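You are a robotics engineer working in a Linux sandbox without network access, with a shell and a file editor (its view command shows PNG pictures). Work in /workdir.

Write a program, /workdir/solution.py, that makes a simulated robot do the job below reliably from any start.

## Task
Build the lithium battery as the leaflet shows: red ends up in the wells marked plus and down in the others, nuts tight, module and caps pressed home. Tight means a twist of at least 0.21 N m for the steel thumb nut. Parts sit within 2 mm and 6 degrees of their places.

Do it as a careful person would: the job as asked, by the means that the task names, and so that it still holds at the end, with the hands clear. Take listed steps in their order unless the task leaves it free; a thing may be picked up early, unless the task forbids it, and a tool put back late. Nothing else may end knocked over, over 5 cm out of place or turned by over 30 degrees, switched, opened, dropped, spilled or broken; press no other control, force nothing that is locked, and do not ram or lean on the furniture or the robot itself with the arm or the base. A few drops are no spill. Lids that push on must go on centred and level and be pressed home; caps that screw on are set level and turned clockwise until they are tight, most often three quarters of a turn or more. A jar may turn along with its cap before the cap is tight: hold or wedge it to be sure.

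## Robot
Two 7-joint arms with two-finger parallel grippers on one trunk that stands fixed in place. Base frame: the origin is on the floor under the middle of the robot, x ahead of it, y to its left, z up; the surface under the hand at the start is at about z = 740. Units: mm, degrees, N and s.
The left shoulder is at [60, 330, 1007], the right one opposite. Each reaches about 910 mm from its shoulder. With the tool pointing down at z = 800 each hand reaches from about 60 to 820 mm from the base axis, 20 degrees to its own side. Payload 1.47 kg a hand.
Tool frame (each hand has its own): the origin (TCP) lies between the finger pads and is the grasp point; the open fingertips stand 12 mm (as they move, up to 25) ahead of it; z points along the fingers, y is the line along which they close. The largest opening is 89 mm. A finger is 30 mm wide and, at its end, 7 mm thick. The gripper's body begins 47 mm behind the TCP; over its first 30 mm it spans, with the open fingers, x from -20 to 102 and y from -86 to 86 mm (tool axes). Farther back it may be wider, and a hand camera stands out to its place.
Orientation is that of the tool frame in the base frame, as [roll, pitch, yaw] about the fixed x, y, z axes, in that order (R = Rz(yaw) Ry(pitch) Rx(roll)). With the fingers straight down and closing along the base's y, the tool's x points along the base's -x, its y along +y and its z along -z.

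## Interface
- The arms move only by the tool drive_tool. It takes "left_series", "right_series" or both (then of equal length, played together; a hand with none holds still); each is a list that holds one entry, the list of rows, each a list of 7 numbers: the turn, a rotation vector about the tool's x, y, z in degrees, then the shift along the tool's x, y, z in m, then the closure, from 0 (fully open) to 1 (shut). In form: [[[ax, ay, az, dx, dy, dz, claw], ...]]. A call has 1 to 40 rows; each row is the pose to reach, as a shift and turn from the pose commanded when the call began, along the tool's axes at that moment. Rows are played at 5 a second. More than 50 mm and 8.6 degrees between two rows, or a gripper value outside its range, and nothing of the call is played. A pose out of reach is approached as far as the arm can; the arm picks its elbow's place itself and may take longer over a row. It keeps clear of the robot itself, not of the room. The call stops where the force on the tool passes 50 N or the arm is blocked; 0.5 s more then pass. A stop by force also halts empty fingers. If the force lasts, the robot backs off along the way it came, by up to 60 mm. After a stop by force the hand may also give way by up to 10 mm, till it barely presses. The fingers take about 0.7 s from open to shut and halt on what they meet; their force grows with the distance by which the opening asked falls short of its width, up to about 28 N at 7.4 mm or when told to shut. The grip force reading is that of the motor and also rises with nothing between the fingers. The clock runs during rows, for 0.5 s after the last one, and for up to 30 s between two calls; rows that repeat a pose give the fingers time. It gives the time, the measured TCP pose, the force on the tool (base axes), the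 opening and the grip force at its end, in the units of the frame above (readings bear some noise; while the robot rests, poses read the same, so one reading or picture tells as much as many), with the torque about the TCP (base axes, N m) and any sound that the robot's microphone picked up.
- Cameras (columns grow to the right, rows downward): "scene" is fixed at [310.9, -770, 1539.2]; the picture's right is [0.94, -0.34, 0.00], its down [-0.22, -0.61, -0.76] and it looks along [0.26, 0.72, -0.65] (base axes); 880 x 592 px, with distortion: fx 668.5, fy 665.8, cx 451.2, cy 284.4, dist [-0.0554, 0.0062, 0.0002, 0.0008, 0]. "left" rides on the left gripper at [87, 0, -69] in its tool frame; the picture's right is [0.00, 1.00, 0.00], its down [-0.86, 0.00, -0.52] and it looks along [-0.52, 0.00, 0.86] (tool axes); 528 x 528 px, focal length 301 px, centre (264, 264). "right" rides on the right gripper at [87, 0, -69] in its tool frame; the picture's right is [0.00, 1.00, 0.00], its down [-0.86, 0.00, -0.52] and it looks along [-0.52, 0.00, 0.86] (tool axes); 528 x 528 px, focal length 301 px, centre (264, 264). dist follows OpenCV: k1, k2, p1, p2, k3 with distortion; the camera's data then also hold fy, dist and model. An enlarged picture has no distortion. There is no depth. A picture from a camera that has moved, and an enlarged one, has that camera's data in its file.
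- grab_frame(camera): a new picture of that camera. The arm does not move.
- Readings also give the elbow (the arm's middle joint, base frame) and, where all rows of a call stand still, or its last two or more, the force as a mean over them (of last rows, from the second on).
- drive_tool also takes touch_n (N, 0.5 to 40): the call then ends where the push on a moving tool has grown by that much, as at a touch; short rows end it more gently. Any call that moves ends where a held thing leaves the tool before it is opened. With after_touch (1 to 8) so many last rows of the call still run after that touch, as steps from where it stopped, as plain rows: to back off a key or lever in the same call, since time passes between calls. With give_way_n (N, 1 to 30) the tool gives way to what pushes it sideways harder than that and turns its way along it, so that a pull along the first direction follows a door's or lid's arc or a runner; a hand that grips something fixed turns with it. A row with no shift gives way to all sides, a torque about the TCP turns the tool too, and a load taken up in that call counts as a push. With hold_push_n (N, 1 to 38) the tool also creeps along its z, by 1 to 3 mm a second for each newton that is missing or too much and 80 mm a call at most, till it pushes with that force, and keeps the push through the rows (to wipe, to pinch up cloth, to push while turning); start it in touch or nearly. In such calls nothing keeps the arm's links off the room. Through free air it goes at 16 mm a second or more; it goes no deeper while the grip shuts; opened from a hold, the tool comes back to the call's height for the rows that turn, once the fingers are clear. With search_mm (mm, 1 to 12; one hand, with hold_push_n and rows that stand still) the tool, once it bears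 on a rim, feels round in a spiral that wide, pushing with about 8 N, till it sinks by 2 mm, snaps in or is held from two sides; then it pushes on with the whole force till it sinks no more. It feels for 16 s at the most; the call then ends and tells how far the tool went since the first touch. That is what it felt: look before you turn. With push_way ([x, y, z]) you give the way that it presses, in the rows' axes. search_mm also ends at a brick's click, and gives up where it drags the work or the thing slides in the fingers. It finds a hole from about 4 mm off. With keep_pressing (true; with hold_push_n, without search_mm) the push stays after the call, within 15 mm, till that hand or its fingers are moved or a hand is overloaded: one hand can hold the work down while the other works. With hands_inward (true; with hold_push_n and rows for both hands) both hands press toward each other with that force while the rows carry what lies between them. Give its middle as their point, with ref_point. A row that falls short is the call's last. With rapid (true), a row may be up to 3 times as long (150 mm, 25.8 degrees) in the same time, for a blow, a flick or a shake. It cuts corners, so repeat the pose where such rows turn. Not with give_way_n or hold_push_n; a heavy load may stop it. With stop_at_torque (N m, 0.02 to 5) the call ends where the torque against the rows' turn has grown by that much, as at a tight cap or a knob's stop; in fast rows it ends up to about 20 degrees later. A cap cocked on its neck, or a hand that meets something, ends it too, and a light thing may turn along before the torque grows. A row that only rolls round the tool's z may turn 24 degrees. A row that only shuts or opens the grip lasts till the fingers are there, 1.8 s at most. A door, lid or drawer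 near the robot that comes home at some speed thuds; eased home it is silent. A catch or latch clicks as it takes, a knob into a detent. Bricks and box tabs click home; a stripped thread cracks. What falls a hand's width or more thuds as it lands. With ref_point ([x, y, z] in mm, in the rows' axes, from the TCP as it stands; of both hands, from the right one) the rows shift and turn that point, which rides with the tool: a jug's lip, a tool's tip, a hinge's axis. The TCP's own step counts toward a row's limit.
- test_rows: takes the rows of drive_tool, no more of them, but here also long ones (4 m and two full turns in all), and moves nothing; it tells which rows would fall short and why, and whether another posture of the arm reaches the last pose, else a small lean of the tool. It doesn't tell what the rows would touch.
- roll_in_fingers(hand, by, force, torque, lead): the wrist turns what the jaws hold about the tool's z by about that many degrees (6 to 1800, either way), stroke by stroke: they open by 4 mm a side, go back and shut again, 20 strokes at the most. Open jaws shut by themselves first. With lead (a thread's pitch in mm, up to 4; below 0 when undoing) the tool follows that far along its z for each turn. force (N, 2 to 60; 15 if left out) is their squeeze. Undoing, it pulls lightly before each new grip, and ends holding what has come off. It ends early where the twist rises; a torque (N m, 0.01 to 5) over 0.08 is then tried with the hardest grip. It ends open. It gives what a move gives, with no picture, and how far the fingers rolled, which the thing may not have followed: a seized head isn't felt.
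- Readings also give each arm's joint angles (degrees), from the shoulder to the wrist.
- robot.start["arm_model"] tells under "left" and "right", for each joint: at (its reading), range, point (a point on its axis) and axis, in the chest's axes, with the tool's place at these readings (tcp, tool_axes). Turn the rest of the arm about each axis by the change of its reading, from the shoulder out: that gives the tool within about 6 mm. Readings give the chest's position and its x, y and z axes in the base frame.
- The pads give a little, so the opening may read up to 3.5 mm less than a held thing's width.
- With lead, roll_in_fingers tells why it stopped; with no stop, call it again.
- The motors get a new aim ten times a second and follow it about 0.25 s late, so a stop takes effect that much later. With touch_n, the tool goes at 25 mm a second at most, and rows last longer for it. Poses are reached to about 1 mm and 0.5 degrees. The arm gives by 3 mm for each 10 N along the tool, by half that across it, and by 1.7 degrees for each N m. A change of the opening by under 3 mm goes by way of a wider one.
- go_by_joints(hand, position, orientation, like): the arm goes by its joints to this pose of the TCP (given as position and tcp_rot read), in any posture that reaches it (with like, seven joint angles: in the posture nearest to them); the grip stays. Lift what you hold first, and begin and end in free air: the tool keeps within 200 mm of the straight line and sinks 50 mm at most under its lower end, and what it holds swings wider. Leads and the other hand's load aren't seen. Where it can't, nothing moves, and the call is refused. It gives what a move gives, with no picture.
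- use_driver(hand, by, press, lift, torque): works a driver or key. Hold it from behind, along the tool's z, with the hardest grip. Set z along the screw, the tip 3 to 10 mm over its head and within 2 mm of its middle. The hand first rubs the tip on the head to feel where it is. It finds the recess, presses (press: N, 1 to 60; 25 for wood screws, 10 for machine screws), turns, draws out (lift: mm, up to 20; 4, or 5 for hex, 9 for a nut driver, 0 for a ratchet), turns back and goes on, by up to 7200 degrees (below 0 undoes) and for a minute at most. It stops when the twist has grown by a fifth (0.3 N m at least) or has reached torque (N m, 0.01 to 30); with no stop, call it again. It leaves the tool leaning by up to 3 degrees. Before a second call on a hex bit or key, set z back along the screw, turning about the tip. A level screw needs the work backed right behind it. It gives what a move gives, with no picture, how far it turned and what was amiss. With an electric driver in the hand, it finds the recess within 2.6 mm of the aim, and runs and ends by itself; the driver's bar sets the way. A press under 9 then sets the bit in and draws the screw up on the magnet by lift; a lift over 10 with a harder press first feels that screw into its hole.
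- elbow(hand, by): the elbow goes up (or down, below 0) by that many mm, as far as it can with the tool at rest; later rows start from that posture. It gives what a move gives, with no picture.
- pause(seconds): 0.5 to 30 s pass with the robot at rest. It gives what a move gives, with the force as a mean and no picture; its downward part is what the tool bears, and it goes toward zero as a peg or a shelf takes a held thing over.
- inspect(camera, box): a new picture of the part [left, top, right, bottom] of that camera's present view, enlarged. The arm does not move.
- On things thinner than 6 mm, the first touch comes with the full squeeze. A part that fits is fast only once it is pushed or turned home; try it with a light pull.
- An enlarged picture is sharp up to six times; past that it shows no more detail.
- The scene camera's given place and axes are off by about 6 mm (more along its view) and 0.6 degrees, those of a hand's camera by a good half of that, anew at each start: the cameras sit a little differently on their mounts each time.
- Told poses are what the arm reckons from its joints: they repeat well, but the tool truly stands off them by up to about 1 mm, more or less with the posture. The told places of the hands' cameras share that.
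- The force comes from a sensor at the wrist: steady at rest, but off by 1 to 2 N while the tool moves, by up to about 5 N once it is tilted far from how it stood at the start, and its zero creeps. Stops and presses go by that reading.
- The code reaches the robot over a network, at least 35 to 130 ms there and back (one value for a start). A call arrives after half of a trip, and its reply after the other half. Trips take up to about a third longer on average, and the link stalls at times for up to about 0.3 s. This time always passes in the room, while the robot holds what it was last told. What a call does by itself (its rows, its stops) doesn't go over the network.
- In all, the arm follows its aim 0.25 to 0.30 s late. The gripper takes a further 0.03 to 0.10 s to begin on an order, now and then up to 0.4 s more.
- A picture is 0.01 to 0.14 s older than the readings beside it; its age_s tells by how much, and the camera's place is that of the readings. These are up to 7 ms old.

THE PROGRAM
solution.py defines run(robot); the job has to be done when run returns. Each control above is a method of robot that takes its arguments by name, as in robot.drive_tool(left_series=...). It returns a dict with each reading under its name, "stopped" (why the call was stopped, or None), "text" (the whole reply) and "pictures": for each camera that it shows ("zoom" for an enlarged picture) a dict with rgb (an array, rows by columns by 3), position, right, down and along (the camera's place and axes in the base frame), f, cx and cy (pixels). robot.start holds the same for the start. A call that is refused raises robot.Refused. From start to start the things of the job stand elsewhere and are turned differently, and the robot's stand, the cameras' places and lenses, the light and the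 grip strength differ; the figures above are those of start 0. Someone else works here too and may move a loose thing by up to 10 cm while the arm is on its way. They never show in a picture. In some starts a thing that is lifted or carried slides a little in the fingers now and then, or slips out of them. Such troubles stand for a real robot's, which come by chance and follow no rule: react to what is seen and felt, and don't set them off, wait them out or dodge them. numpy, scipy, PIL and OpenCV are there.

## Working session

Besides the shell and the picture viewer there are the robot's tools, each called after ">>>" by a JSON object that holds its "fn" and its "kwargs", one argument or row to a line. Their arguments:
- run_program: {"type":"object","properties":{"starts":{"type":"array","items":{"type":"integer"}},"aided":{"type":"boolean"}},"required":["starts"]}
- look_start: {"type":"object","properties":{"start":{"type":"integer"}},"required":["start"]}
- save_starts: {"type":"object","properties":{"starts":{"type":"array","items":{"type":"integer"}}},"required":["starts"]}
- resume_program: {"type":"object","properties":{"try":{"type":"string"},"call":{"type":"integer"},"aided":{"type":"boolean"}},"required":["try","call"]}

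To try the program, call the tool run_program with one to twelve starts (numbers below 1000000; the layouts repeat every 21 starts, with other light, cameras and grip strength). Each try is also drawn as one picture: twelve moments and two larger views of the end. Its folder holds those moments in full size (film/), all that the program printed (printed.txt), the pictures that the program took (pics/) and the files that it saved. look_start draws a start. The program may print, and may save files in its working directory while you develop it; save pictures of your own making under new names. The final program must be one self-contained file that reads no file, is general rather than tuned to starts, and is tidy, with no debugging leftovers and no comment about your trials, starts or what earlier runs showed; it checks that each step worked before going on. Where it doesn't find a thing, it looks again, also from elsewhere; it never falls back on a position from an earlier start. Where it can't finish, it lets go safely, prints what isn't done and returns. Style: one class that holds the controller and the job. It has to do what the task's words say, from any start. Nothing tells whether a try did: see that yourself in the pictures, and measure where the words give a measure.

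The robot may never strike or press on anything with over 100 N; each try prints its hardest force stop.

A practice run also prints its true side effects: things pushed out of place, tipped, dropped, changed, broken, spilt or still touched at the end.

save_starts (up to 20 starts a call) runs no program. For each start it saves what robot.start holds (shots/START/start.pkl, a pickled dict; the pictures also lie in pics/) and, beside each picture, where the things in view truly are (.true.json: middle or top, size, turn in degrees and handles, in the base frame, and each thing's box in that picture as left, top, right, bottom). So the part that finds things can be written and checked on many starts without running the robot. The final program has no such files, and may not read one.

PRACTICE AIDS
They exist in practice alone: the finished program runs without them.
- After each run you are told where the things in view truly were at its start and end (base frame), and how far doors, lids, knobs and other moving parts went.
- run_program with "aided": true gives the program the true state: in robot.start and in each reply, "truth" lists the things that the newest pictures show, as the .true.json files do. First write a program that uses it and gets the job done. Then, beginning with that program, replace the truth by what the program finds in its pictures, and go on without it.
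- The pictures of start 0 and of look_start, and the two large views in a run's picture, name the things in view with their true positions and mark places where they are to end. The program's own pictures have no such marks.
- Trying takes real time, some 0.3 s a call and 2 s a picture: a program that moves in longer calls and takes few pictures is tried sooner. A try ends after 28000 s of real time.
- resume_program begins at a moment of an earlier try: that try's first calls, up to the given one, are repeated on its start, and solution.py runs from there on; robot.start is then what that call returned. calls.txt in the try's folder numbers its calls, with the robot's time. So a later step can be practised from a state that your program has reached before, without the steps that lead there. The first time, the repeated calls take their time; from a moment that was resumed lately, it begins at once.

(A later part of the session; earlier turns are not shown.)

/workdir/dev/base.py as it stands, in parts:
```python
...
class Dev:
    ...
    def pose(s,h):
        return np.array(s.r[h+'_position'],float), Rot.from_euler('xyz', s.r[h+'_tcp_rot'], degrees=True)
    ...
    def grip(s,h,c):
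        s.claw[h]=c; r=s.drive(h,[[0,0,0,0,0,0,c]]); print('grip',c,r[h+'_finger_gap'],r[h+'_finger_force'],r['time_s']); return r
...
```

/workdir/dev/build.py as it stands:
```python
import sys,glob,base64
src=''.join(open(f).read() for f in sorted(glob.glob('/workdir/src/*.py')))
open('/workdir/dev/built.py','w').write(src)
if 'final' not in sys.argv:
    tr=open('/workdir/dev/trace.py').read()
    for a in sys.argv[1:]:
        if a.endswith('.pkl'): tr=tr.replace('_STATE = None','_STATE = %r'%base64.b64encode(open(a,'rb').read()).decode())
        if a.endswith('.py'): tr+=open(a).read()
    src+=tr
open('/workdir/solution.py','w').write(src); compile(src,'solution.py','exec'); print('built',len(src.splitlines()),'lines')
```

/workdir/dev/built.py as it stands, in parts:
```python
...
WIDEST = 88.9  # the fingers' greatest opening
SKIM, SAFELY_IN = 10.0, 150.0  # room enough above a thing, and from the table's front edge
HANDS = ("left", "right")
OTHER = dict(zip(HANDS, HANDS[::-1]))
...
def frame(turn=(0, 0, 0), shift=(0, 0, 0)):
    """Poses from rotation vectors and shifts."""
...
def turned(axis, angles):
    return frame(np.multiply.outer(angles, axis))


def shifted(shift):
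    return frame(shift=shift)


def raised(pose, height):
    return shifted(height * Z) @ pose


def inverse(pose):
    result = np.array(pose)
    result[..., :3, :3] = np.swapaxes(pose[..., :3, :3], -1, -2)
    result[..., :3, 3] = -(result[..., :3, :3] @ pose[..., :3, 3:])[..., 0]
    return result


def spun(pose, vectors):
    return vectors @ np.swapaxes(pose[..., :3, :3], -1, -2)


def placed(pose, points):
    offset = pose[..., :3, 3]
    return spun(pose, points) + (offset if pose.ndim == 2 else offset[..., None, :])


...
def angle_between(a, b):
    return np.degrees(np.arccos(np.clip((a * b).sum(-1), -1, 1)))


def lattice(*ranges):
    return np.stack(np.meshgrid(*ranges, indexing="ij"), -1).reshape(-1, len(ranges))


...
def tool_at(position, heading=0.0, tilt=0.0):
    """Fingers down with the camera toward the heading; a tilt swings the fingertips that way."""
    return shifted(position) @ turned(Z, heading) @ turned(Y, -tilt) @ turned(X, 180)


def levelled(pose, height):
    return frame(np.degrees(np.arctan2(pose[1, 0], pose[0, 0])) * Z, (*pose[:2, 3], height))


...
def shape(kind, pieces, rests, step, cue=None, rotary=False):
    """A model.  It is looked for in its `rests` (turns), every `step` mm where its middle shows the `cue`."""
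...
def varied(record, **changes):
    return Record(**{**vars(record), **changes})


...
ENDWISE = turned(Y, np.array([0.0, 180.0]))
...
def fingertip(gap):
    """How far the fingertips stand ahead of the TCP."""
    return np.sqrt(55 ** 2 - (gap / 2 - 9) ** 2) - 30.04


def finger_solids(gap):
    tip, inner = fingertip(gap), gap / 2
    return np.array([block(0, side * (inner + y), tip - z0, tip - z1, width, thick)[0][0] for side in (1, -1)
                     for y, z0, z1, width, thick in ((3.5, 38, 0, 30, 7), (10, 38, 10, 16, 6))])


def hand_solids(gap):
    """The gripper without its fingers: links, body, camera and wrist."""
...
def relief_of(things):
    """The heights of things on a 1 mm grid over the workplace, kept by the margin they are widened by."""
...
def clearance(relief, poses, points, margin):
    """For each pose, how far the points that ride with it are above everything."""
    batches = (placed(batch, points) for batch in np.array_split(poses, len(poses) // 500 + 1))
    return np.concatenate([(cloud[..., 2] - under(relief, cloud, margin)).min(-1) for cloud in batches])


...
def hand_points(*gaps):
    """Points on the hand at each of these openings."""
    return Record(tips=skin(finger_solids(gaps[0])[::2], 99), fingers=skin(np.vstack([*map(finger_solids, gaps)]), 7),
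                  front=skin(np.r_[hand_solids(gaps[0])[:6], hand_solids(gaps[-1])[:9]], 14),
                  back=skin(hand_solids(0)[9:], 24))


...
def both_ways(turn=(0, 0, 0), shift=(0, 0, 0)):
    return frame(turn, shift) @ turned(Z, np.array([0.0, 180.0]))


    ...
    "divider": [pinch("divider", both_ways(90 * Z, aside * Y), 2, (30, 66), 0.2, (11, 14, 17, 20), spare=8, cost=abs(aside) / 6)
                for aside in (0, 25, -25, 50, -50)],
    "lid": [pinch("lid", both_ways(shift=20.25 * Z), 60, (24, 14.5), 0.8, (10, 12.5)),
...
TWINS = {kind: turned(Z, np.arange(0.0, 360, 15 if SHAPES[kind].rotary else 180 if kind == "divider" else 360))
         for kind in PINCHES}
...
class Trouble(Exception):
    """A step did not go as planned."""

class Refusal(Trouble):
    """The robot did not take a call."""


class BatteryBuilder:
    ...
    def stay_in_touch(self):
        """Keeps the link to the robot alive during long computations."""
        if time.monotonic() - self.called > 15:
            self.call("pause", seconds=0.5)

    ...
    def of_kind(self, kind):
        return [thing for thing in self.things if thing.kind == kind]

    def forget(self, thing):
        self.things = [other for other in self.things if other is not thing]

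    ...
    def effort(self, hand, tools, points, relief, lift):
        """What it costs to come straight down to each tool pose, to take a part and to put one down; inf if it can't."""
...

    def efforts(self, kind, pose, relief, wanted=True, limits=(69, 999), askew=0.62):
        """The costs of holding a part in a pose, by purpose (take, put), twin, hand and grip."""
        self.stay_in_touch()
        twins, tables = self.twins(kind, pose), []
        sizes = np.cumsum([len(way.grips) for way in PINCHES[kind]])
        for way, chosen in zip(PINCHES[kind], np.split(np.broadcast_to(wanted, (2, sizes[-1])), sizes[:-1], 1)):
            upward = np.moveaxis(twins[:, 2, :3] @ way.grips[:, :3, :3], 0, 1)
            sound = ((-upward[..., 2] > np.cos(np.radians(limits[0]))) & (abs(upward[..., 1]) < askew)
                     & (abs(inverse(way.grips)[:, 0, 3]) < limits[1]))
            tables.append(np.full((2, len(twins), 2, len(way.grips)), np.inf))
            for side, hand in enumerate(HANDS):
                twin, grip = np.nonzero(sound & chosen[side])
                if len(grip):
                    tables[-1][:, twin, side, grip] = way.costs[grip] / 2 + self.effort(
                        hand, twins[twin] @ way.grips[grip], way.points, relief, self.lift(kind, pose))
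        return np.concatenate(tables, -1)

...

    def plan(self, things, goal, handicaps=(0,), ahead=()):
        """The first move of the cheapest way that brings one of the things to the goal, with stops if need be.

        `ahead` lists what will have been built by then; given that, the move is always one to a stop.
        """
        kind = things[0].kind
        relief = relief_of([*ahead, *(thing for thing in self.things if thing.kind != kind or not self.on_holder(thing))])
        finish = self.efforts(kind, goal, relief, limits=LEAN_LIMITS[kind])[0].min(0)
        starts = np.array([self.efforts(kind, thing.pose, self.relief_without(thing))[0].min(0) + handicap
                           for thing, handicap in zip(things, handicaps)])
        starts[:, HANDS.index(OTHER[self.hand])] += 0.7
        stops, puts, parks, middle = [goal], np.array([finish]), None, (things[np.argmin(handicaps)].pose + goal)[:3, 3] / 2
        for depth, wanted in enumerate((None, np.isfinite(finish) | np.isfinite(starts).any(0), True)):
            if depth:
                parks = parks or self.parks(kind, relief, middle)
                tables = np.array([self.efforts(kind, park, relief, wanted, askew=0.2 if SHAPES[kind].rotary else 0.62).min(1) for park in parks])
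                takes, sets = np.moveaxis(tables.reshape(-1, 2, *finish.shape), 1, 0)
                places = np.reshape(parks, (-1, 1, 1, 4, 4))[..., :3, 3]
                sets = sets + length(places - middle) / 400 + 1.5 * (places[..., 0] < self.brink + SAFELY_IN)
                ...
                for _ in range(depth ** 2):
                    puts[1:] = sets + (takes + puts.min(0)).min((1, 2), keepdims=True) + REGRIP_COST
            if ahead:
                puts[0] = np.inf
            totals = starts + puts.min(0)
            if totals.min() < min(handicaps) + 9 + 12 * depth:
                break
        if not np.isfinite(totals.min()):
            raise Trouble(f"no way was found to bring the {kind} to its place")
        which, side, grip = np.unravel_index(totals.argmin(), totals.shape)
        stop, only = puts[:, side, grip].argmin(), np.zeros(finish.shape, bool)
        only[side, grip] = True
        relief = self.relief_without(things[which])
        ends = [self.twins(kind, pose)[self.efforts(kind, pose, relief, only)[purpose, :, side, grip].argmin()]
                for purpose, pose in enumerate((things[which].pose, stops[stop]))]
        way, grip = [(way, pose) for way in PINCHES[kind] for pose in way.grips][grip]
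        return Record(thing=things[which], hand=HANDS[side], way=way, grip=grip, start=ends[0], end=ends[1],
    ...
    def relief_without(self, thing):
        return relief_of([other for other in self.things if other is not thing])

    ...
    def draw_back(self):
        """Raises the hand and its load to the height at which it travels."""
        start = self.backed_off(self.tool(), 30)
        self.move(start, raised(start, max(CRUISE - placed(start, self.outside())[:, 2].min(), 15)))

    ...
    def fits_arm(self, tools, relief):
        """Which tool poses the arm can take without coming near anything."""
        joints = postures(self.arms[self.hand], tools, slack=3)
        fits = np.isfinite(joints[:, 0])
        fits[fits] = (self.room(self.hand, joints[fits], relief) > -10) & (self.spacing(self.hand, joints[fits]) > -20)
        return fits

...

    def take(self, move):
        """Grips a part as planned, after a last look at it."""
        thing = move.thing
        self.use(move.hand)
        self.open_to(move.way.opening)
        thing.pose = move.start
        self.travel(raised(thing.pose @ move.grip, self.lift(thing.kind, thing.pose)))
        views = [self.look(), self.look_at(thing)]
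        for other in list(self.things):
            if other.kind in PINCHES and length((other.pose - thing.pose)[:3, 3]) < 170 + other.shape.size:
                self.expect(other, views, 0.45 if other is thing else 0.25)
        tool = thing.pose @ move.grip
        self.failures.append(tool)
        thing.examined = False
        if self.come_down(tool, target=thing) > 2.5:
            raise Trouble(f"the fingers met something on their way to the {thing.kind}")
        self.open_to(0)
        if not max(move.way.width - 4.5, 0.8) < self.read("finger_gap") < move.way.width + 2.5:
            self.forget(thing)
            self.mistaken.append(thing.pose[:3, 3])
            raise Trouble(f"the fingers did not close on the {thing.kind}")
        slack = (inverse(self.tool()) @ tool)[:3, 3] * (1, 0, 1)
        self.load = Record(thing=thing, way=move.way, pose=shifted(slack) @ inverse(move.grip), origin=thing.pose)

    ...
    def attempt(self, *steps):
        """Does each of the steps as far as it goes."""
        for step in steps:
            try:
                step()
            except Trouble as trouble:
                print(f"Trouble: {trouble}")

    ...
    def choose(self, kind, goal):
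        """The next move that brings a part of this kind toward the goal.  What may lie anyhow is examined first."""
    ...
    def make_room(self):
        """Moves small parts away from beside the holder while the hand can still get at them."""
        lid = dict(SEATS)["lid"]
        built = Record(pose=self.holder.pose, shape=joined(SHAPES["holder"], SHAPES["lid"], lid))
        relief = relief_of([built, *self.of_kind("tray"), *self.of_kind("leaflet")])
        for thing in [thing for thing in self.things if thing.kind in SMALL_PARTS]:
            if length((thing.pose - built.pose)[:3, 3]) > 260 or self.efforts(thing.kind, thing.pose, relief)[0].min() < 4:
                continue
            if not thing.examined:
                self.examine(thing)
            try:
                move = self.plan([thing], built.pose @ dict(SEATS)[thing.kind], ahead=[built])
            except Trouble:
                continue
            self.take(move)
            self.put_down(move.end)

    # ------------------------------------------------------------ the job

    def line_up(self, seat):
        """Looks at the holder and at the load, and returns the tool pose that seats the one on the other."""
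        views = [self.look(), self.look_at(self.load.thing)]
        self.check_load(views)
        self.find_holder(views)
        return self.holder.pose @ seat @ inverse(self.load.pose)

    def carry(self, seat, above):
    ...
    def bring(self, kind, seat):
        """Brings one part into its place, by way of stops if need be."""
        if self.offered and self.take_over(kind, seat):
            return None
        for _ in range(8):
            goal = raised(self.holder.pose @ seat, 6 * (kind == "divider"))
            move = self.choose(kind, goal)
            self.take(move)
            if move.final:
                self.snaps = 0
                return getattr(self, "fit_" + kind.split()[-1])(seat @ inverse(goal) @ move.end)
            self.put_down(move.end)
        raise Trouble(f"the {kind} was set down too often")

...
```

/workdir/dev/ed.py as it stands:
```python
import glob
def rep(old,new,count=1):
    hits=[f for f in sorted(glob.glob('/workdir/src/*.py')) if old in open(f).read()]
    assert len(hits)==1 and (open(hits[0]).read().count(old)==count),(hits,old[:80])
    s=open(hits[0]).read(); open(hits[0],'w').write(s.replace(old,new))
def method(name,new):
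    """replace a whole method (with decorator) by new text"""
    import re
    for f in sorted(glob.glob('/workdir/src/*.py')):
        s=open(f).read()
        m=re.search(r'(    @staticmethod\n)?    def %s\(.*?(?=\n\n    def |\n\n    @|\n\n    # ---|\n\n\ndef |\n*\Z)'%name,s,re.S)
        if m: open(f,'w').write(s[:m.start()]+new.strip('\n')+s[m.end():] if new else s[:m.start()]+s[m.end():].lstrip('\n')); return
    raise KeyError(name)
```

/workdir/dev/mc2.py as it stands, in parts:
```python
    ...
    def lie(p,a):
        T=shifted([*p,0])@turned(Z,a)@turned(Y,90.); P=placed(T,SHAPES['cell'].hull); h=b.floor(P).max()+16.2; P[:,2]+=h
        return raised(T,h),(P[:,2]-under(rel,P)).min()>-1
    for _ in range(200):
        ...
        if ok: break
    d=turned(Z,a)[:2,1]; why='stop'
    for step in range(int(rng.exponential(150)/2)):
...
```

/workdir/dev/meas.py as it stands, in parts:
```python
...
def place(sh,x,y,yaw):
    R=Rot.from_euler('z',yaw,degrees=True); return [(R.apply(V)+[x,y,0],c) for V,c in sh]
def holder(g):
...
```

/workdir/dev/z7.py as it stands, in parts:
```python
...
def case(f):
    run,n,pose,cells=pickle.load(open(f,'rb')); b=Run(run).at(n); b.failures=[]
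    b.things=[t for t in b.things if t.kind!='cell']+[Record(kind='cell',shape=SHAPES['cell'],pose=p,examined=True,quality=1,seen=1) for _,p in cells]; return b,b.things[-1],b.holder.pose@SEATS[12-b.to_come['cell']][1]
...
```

```bash
cd /workdir/dev; rm -f /tmp/mc_*.pkl; sed -i 's/\.min()>-1$/.min()>-2.5/; s/^    d=turned(Z,a)/    if not ok: print(k,"nofree",r.dir[-3:],b.of_kind("tray")[0].pose[2]); continue\n    d=turned(Z,a)/' mc2.py; (timeout 150 python3 mc2.py 2 300 > /tmp/mc2.txt 2>&1 &) ; timeout 150 python3 mc2.py 3 300 > /tmp/mc3.txt 2>&1; sleep 3; cat /tmp/mc2.txt /tmp/mc3.txt | wc -l; grep -c floor /tmp/mc[23].txt; grep -c nofree /tmp/mc[23].txt; grep -h "inf inf" /tmp/mc[23].txt | sort -t'[' -k2 -n
```

```text
597
/tmp/mc2.txt:13
/tmp/mc3.txt:18
/tmp/mc2.txt:1
/tmp/mc3.txt:1
123 178 289 contact [-162.  634.] 27 inf inf
4 163 394 contact [ -92. -108.] 93 inf inf
25 178 149 contact [-84.  56.] 74 inf inf
226 172 248 contact [-82.  78.] 288 inf inf
286 163 394 contact [-82.  96.] 249 inf inf
30 179 273 contact [-82.  92.] 107 inf inf
261 153 364 contact [-80. 122.] 109 inf inf
28 152 206 contact [-79.  -5.] 255 inf inf
140 159 201 contact [-77.  63.] 282 inf inf
95 184 283 contact [-77. 102.] 281 inf inf
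246 181 191 contact [ 71. -92.] 93 inf inf
59 187 113 contact [73. 46.] 95 inf inf
148 181 191 contact [  75. -146.] 100 inf inf
1 160 126 contact [84. 28.] 64 inf inf
138 187 134 contact [84. 39.] 114 inf inf
163 187 320 contact [85. 23.] 117 inf inf
264 187 113 contact [86. 78.] 56 inf inf
67 159 201 contact [90. 22.] 132 inf inf
283 160 126 contact [93. 65.] 38 inf inf
33 160 126 contact [94. 41.] 32 inf inf
230 152 157 stop [ 95. -17.] 35 inf inf
56 163 369 contact [100. -46.] 166 inf inf
129 151 369 stop [102.  55.] 33 inf inf
165 181 191 contact [123. -22.] 240 inf inf
43 156 181 contact [125.  -4.] 297 inf inf
124 177 158 contact [132.  18.] 270 inf inf
264 178 309 contact [139. 144.] 258 inf inf
112 149 252 contact [140. -12.] 259 inf inf
64 170 194 contact [142.  26.] 274 inf inf
185 173 344 contact [143. -28.] 208 inf inf
181 180 193 contact [146. -36.] 251 inf inf
5 157 242 contact [148. -25.] 280 inf inf
113 180 150 contact [150.  49.] 254 inf inf
16 181 109 stop [158.  50.] 207 inf inf
273 172 268 contact [168.  39.] 251 inf inf
210 179 107 contact [172. 211.] 270 inf inf
86 173 196 contact [174. -20.] 259 inf inf
274 177 243 stop [208. 144.] 243 inf inf
299 160 251 contact [304. 289.] 243 inf inf
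11 177 325 stop [368. 282.] 272 inf inf
67 160 251 contact [379. 634.] 310 inf inf
```

```bash
cd /workdir/dev; f=""; for k in 124 264 112 64 181 113 16 59 138 67 129 140; do g=$(ls /tmp/mc_?_$k.pkl | head -1); f="$f $g"; done; python3 z7.py $f | cut -c1-170
```

```text
/tmp/mc_3_124.pkl [131.  18.   5.] [-0.01 -1.    0.  ] holder [585. -40.] seated 11 leaflet [array([ 151., -102.])] []
  32 left 2220 ik 592 ikup 555 tips 0
  32 right 2220 ik 663 ikup 632 tips 0
  70 left 270 ik 53 ikup 51 tips 15 fing 15 links 0
  70 right 270 ik 51 ikup 42 tips 9 fing 9 links 0
/tmp/mc_2_264.pkl [87. 78. 16.] [0.55 0.83 0.  ] holder [634. -37.] seated 11 leaflet [array([191.,  45.])] []
  32 left 2220 ik 593 ikup 447 tips 0
  32 right 2220 ik 401 ikup 368 tips 2 fing 0
  70 left 270 ik 27 ikup 21 tips 5 fing 1 links 0
  70 right 270 ik 90 ikup 78 tips 0
/tmp/mc_2_112.pkl [139. -12.   5.] [-0.19 -0.98  0.  ] holder [537. -87.] seated 11 leaflet [array([167., 110.])] []
  32 left 2220 ik 523 ikup 478 tips 0
  32 right 2220 ik 946 ikup 890 tips 0
  70 left 270 ik 45 ikup 30 tips 7 fing 7 links 0
  70 right 270 ik 69 ikup 48 tips 13 fing 13 links 0
/tmp/mc_3_64.pkl [141.  26.   5.] [ 0.06 -1.    0.  ] holder [536. -89.] seated 11 leaflet [array([167., 108.])] []
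  32 left 2220 ik 707 ikup 661 tips 1 fing 0
  32 right 2220 ik 912 ikup 849 tips 0
  70 left 270 ik 117 ikup 102 tips 29 fing 28 links 0
  70 right 270 ik 30 ikup 30 tips 11 fing 10 links 0
/tmp/mc_3_181.pkl [146. -37.   5.] [-0.33 -0.94  0.  ] holder [586. -39.] seated 11 leaflet [array([173.,  87.])] []
  32 left 2220 ik 299 ikup 229 tips 0
  32 right 2220 ik 709 ikup 668 tips 52 fing 2 links 0
  70 left 270 ik 21 ikup 15 tips 2 fing 2 links 0
  70 right 270 ik 124 ikup 115 tips 30 fing 30 links 0
/tmp/mc_3_113.pkl [150.  49.   5.] [-0.27 -0.96  0.  ] holder [586. -39.] seated 11 leaflet [array([173.,  87.])] []
  32 left 2220 ik 429 ikup 411 tips 0
  32 right 2220 ik 593 ikup 551 tips 44 fing 2 links 0
  70 left 270 ik 30 ikup 30 tips 7 fing 7 links 0
  70 right 270 ik 120 ikup 102 tips 34 fing 34 links 0
/tmp/mc_3_16.pkl [157.  50.   5.] [-0.89 -0.46  0.  ] holder [684.  10.] seated 11 leaflet [array([203.,  46.])] []
  32 left 2220 ik 291 ikup 285 tips 42 fing 33 links 0
  32 right 2220 ik 22 ikup 22 tips 2 fing 1 links 0
  70 left 270 ik 42 ikup 42 tips 16 fing 14 links 0
  70 right 270 ik 0
/tmp/mc_2_59.pkl [75. 46. 16.] [-0.08  1.    0.  ] holder [634. -37.] seated 11 leaflet [array([191.,  45.])] []
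  32 left 2220 ik 725 ikup 675 tips 0
  32 right 2220 ik 616 ikup 566 tips 0
  70 left 270 ik 66 ikup 60 tips 19 fing 12 links 0
  70 right 270 ik 45 ikup 30 tips 13 fing 9 links 0
/tmp/mc_2_138.pkl [85. 38. 16.] [-0.4   0.92  0.  ] holder [634. -37.] seated 11 leaflet [array([191.,  45.])] []
  32 left 2220 ik 605 ikup 578 tips 4 fing 0
  32 right 2220 ik 498 ikup 486 tips 0
  70 left 270 ik 120 ikup 120 tips 18 fing 16 links 0
  70 right 270 ik 21 ikup 21 tips 9 fing 8 links 0
/tmp/mc_2_67.pkl [379. 634.   5.] [ 0.64 -0.77  0.  ] holder [684.  10.] seated 11 leaflet [array([203.,  47.])] []
  32 left 2220 ik 0
  32 right 2220 ik 0
  70 left 270 ik 0
  70 right 270 ik 0
/tmp/mc_3_129.pkl [102.  55.  16.] [0.84 0.54 0.  ] holder [636. -38.] seated 11 leaflet [array([192., -10.])] [('nut', array([ 23., -61.]))]
  32 left 2220 ik 611 ikup 570 tips 79 fing 44 links 0
  32 right 2220 ik 251 ikup 199 tips 28 fing 24 links 0
  70 left 270 ik 75 ikup 75 tips 22 fing 9 links 0
  70 right 270 ik 0
/tmp/mc_3_140.pkl [-77.  62.  16.] [ 0.21 -0.98  0.  ] holder [584. -39.] seated 11 leaflet [array([174.,  87.])] []
  32 left 2220 ik 1035 ikup 1005 tips 7 fing 0
  32 right 2220 ik 1277 ikup 1226 tips 1 fing 0
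  70 left 270 ik 170 ikup 170 tips 14 fing 6 links 0
  70 right 270 ik 63 ikup 56 tips 6 fing 2 links 0
```

```bash
cd /workdir/dev; cat > e43.py <<'E'
from ed import *
rep('''for aside in (0, 25, -25, 50, -50)],''','''for aside in (0, 25, -25, 50, -50, 80, -80)],''')
rep('''limits=(69, 999), askew=0.62):
        """The costs of holding a part in a pose, by purpose (take, put), twin, hand and grip."""
        self.stay_in_touch()
''','''limits=(69, 999), askew=0.62):
        """The costs of holding a part in a pose, by purpose (take, put), twin, hand and grip."""
        self.stay_in_touch()
        askew = 0.87 if kind == "divider" else askew
''')
rep('''    def plan(self, things, goal, handicaps=(0,), ahead=()):''','''    def plan(self, things, goal, handicaps=(0,), ahead=(), change=0.7):''')
rep('''given that, the move is always one to a stop.
''','''given that, the move is always one to a stop.
        `change` is what it costs to begin with the other hand.
''')
rep('''HANDS.index(OTHER[self.hand])] += 0.7''','''HANDS.index(OTHER[self.hand])] += change''')
rep('''raise Trouble(f"no way was found to bring''','''raise NoGrip(f"no way was found to bring''')
rep('''class Refusal(Trouble):''','''class NoGrip(Trouble):
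    """A part lies so that no plan brings it to its place."""


class Refusal(Trouble):''')
rep('''            except Trouble:
                continue
            self.take(move)''','''            except NoGrip:
                continue
            self.take(move)''')
rep('''    def take(self, move):
        """Grips a part as planned, after a last look at it."""''','''    def take(self, move, overshoot=0):
        """Grips a part as planned, after a last look at it; with an overshoot the fingertips feel for the ground."""''')
rep('''if self.come_down(tool, target=thing) > 2.5:''','''if self.come_down(tool, overshoot, thing) > 2.5:''')
rep('''            move = self.choose(kind, goal)
            self.take(move)
            if move.final:''','''            try:
                move = self.choose(kind, goal)
                self.take(move)
            except NoGrip:
                move = self.retrieve(kind, goal)
            if move.final:''')
rep('''    # ------------------------------------------------------------ the job
''','''    # ------------------------------------------------------------ parts that have fallen awkwardly

    def retrieve(self, kind, goal):
        """Gets hold of a part that no plain grip fits, or else shoves it to where one does."""
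        for thing in self.of_kind(kind):
            if kind == "divider" and self.pinch_edges(thing):
                return self.hand_over(goal)
            if self.shove(thing):
                self.forget(thing)
                raise Trouble(f"the {kind} had to be shoved clear")
        raise Trouble(f"no hand can get at the {kind}")

    def pinch_edges(self, thing):
        """Picks up a divider that lies flat by its long edges, off its middle; returns whether there is room for it."""
        along = thing.pose[:3, 1]
        level = tool_at(thing.pose[:3, 3], np.degrees(np.arctan2(*along[1::-1])), np.degrees(np.arcsin(along[2])))
        _, across, down = placed(inverse(level) @ thing.pose, thing.shape.hull).T
        width, relief = np.ptp(across), self.relief_without(thing)
        way = Record(width=width, opening=width + 10, points=hand_points(width, width + 10))
        tools = np.vstack([level @ both_ways(shift=(aside, 0, down.max() - 5 - fingertip(width)))
                           for aside in (50, -50, 65, -65, 80, -80)])
        costs = np.array([self.effort(hand, tools, way.points, relief, 140)[0] for hand in HANDS])
        if np.isinf(costs.min()) or width < 45:
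            return False
        side, best = np.unravel_index(costs.argmin(), costs.shape)
        self.take(Record(thing=thing, hand=HANDS[side], way=way, start=thing.pose, grip=inverse(thing.pose) @ tools[best]), 9)
        return True

    def hand_over(self, goal):
        """Turns the divider upright in the air, where the other hand takes it by its upper edge; returns that move."""
        giver, load = self.hand, self.load
        upright = raised(self.holder.pose, 200) @ frame(90 * Z, -60 * X)
        tools = (upright @ TWINS["divider"][:, None] @ ENDWISE).reshape(-1, 4, 4) @ inverse(load.pose)
        self.draw_back()
        tools = tools[self.fits_arm(tools, self.relief_without(load.thing)) & (tools[:, 1, 2] * self.arms[giver].points[1, 1] < 0)]
        if not len(tools):
            raise Trouble("the divider cannot be turned upright")
        self.travel(tools[tools[:, 0, 3].argmax()])
        load.thing.pose = levelled(upright, upright[2, 3])
        solids = np.r_[finger_solids(load.way.width), hand_solids(load.way.width)]
        obstacle = Record(kind="hand", shape=shape("hand", [(solids, [np.zeros((0, 16))])], None, None), pose=self.tool())
        self.things.append(obstacle)
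        self.hand, self.load = OTHER[giver], None
        try:
            move = self.plan([load.thing], goal, change=np.inf)
            self.take(move)
        except Trouble:
            self.attempt(self.get_clear, self.rest)
            self.hand, self.load = giver, load
            raise
        finally:
            self.forget(obstacle)
        self.hand, load, self.load = giver, varied(self.load, origin=goal), None
        self.attempt(partial(self.open_to, WIDEST), lambda: self.move(self.tool() @ shifted(-110 * Z)), self.rest)
        self.hand, self.load = OTHER[giver], load
        return move

    def shove(self, thing):
        """Pushes a part with the shut fingertips to the nearest place where it can be gripped, if there is one."""
        relief, crowded, points = self.relief_without(thing), relief_of(self.things), hand_points(0)
        heading, tilt, lean = lattice(np.arange(0, 360, 15), (-15, 0, 15, 30, 45), (-30, -15, 0, 15, 30)).T
        turns = tool_at(0 * Z, heading, tilt) @ turned(X, lean) @ shifted(-fingertip(0) * Z)
        for distance, angle in lattice((25, 50, 90, 140, 200), np.arange(0, 360, 15)):
            self.stay_in_touch()
            way = turned(Z, angle)[:3, 0]
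            steps = shifted(np.outer(np.linspace(0, distance, distance // 12), way))
            if (clearance(relief, steps @ thing.pose, thing.shape.core, 0).min() < 0
                    or way[0] < -0.1 and (steps[-1] @ thing.pose)[0, 3] < self.brink + SAFELY_IN):
                continue
            behind = (spun(thing.pose, thing.shape.hull) @ way).min() - 20
            for hand in HANDS:
                tools = shifted(thing.pose[:3, 3] + behind * way) @ turns
                costs = self.effort(hand, tools, points, crowded, 100)[0]
                for step in shifted(12 * way) @ steps:
                    tools, costs = tools[costs < np.inf], costs[costs < np.inf]
                    costs += self.effort(hand, step @ tools, points, relief, 100)[0]
                if (costs < np.inf).any() and self.efforts(thing.kind, steps[-1] @ thing.pose, relief)[0].min() < np.inf:
                    tool = tools[costs.argmin()]
                    self.use(hand)
                    self.open_to(1)
                    self.travel(raised(tool, 130))
                    if self.come_down(tool) < 6:
                        self.feel(shifted(12 * way) @ steps[-1] @ tool, force=8)
                    self.failures.append(tool)
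                    return True
        return False

    # ------------------------------------------------------------ the job
''')
E
python3 e43.py; cd ..; python3 dev/build.py; cd dev; cat > z8.py <<'E'
from z7 import *
class P(BatteryBuilder):
    def use(s,h): s.hand=h
    def open_to(s,g): pass
    def travel(s,t): pass
    def come_down(s,t): s.t0=t; return 0
    def feel(s,t,**k): print('   ',s.hand,(t-s.t0)[:2,3].round(),'lean',angle_between(t[:3,2],-Z).round(),end='')
for f in sys.argv[1:]:
    b,t,goal=case(f); b.__class__=P; t0=time.time(); print(f[8:],(t.pose-b.holder.pose)[:2,3].round(),t.pose[:2,2].round(1),end=''); print(' ',b.shove(t),f'{time.time()-t0:.0f}s',flush=True)
E
(timeout 400 python3 z8.py /tmp/mc_2_*.pkl > /tmp/a.txt 2>&1 &); timeout 400 python3 z8.py /tmp/mc_3_*.pkl; cat /tmp/a.txt
```

```text
built 1950 lines
3_113.pkl [150.  49.] [-0.3 -1. ]    left [ 0. 37.] lean 21.0  True 0s
3_123.pkl [-162.  634.] [0.9 0.5]    left [212.   0.] lean 41.0  True 4s
3_124.pkl [131.  18.] [-0. -1.]    left [  0. 102.] lean 15.0  True 1s
3_129.pkl [102.  55.] [0.8 0.5]    right [10. 36.] lean 33.0  True 0s
3_140.pkl [-77.  62.] [ 0.2 -1. ]    right [-10. -36.] lean 33.0  True 0s
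3_16.pkl [157.  50.] [-0.9 -0.5]  False 1s
3_163.pkl [85. 23.] [-0.5  0.9]  False 1s
3_165.pkl [124. -21.] [-0.5 -0.9]  False 2s
3_181.pkl [146. -37.] [-0.3 -0.9]    left [-16. -60.] lean 21.0  True 1s
3_25.pkl [-83.  58.] [0.3 1. ]    left [-10.  36.] lean 30.0  True 0s
3_261.pkl [-80. 122.] [-0.3  0.9]    left [10. 36.] lean 0.0  True 0s
3_264.pkl [139. 144.] [-0.2 -1. ]    left [ 0. 37.] lean 15.0  True 0s
3_274.pkl [208. 146.] [-0.5 -0.9]    left [-37.   0.] lean 33.0  True 1s
3_28.pkl [-80.  -5.] [-0.3 -1. ]    left [ 0. 37.] lean 0.0  True 0s
3_286.pkl [-82.  96.] [-0.4 -0.9]    left [10. 36.] lean 0.0  True 0s
3_299.pkl [304. 289.] [-0.5 -0.9]  False 1s
3_33.pkl [94. 41.] [0.8 0.5]  False 2s
3_64.pkl [141.  26.] [ 0.1 -1. ]    left [-26. -99.] lean 15.0  True 1s
3_67.pkl [90. 22.] [-0.7  0.7]    left [10. 36.] lean 15.0  True 0s
3_95.pkl [-77. 102.] [ 0.2 -1. ]    left [ 0. 37.] lean 0.0  True 0s
2_1.pkl [84. 28.] [0.4 0.9]  False 1s
2_11.pkl [368. 282.] [ 0. -1.]  False 3s
2_112.pkl [139. -12.] [-0.2 -1. ]    right [  0. 152.] lean 15.0  True 1s
2_138.pkl [85. 38.] [-0.4  0.9]  False 1s
2_148.pkl [  77. -145.] [-0.2  1. ]  False 2s
2_185.pkl [143. -28.] [-0.9 -0.5]  False 0s
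2_210.pkl [172. 211.] [-0. -1.]    left [-10. -36.] lean 33.0  True 0s
2_226.pkl [-81.  78.] [ 0.3 -0.9]    left [-10. -36.] lean 45.0  True 0s
2_230.pkl [ 94. -18.] [0.8 0.6]    left [10. 36.] lean 15.0  True 0s
2_246.pkl [ 73. -91.] [-0.  1.]  False 1s
2_264.pkl [87. 78.] [0.6 0.8]    right [ 0. 62.] lean 33.0  True 1s
2_273.pkl [168.  38.] [-0.3 -0.9]    left [ 0. 37.] lean 30.0  True 0s
2_283.pkl [93. 65.] [0.8 0.6]  False 1s
2_30.pkl [-82.  92.] [-0.3  1. ]    left [ 0. 62.] lean 0.0  True 1s
2_4.pkl [ -92. -108.] [-0.  1.]    left [36. 10.] lean 0.0  True 0s
2_43.pkl [124.  -4.] [ 0.5 -0.9]    left [ 0. 37.] lean 15.0  True 0s
2_5.pkl [148. -26.] [ 0.2 -1. ]    right [-16.  60.] lean 15.0  True 1s
2_56.pkl [100. -46.] [-1.   0.2]  False 1s
```

```bash
cd /workdir; ls; wc -l src/*.py solution.py; ls dev | head -150
```

```text
dev
pics
runs
shots
solution.py
src
start0
trace.txt
view
   339 src/a_head.py
   193 src/a_more.py
   139 src/b_core.py
   169 src/c_sight.py
   139 src/d_find.py
   174 src/e_look.py
   136 src/f_plan.py
   557 src/g_job.py
  1950 solution.py
  3796 total
base.py
both.sh
build.py
built.py
ds.py
e1.py
e2.py
e3.py
e30.py
e31.py
e32.py
e33.py
e34.py
e35.py
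e36.py
e37.py
e38.py
e39.py
e4.py
e40.py
e41.py
e42.py
e43.py
ed.py
fake.py
geo.py
kin.py
lay.py
mc.py
mc2.py
meas.py
meas2.py
meas3.py
model.py
mont.py
mv.py
off.py
p1.py
p2.py
p3.py
p4.py
p5.py
p6.py
p7.py
rv.py
src_021
src_023
src_025
src_026
src_027
st0.pkl
st1.pkl
st10.pkl
st11.pkl
st12.pkl
st13.pkl
st14.pkl
st15.pkl
st16.pkl
st17.pkl
st18.pkl
st19.pkl
st2.pkl
st20.pkl
st3.pkl
st4.pkl
st5.pkl
st6.pkl
st7.pkl
st8.pkl
st9.pkl
sv0.pkl
sv1.pkl
sv10.pkl
sv11.pkl
sv12.pkl
sv13.pkl
sv14.pkl
sv15.pkl
sv16.pkl
sv17.pkl
sv18.pkl
sv19.pkl
sv2.pkl
sv20.pkl
sv3.pkl
sv4.pkl
sv5.pkl
sv6.pkl
sv7.pkl
sv8.pkl
sv9.pkl
svold
t1.py
t10.py
t11.py
t12.py
t13.py
t2.py
t3.py
t4.py
t5.py
t6.py
t7.py
t8.py
t9.py
trace.py
tune.py
u1.py
u2.py
u3.py
u4.py
u5.py
u6.py
u7.py
u8.py
w1.py
w2.py
w3.py
w4.py
w5.py
w6.py
why.py
x1.py
x2.py
x3.py
x4.py
x5.py
xp.py
y1.py
y10.py
y11.py
y2.py
y3.py
y4.py
y5.py
y6.py
y7.py
y8.py
y9.py
z1.py
z2.py
z3.py
z4.py
z5.py
z6.py
z7.py
z8.py
```

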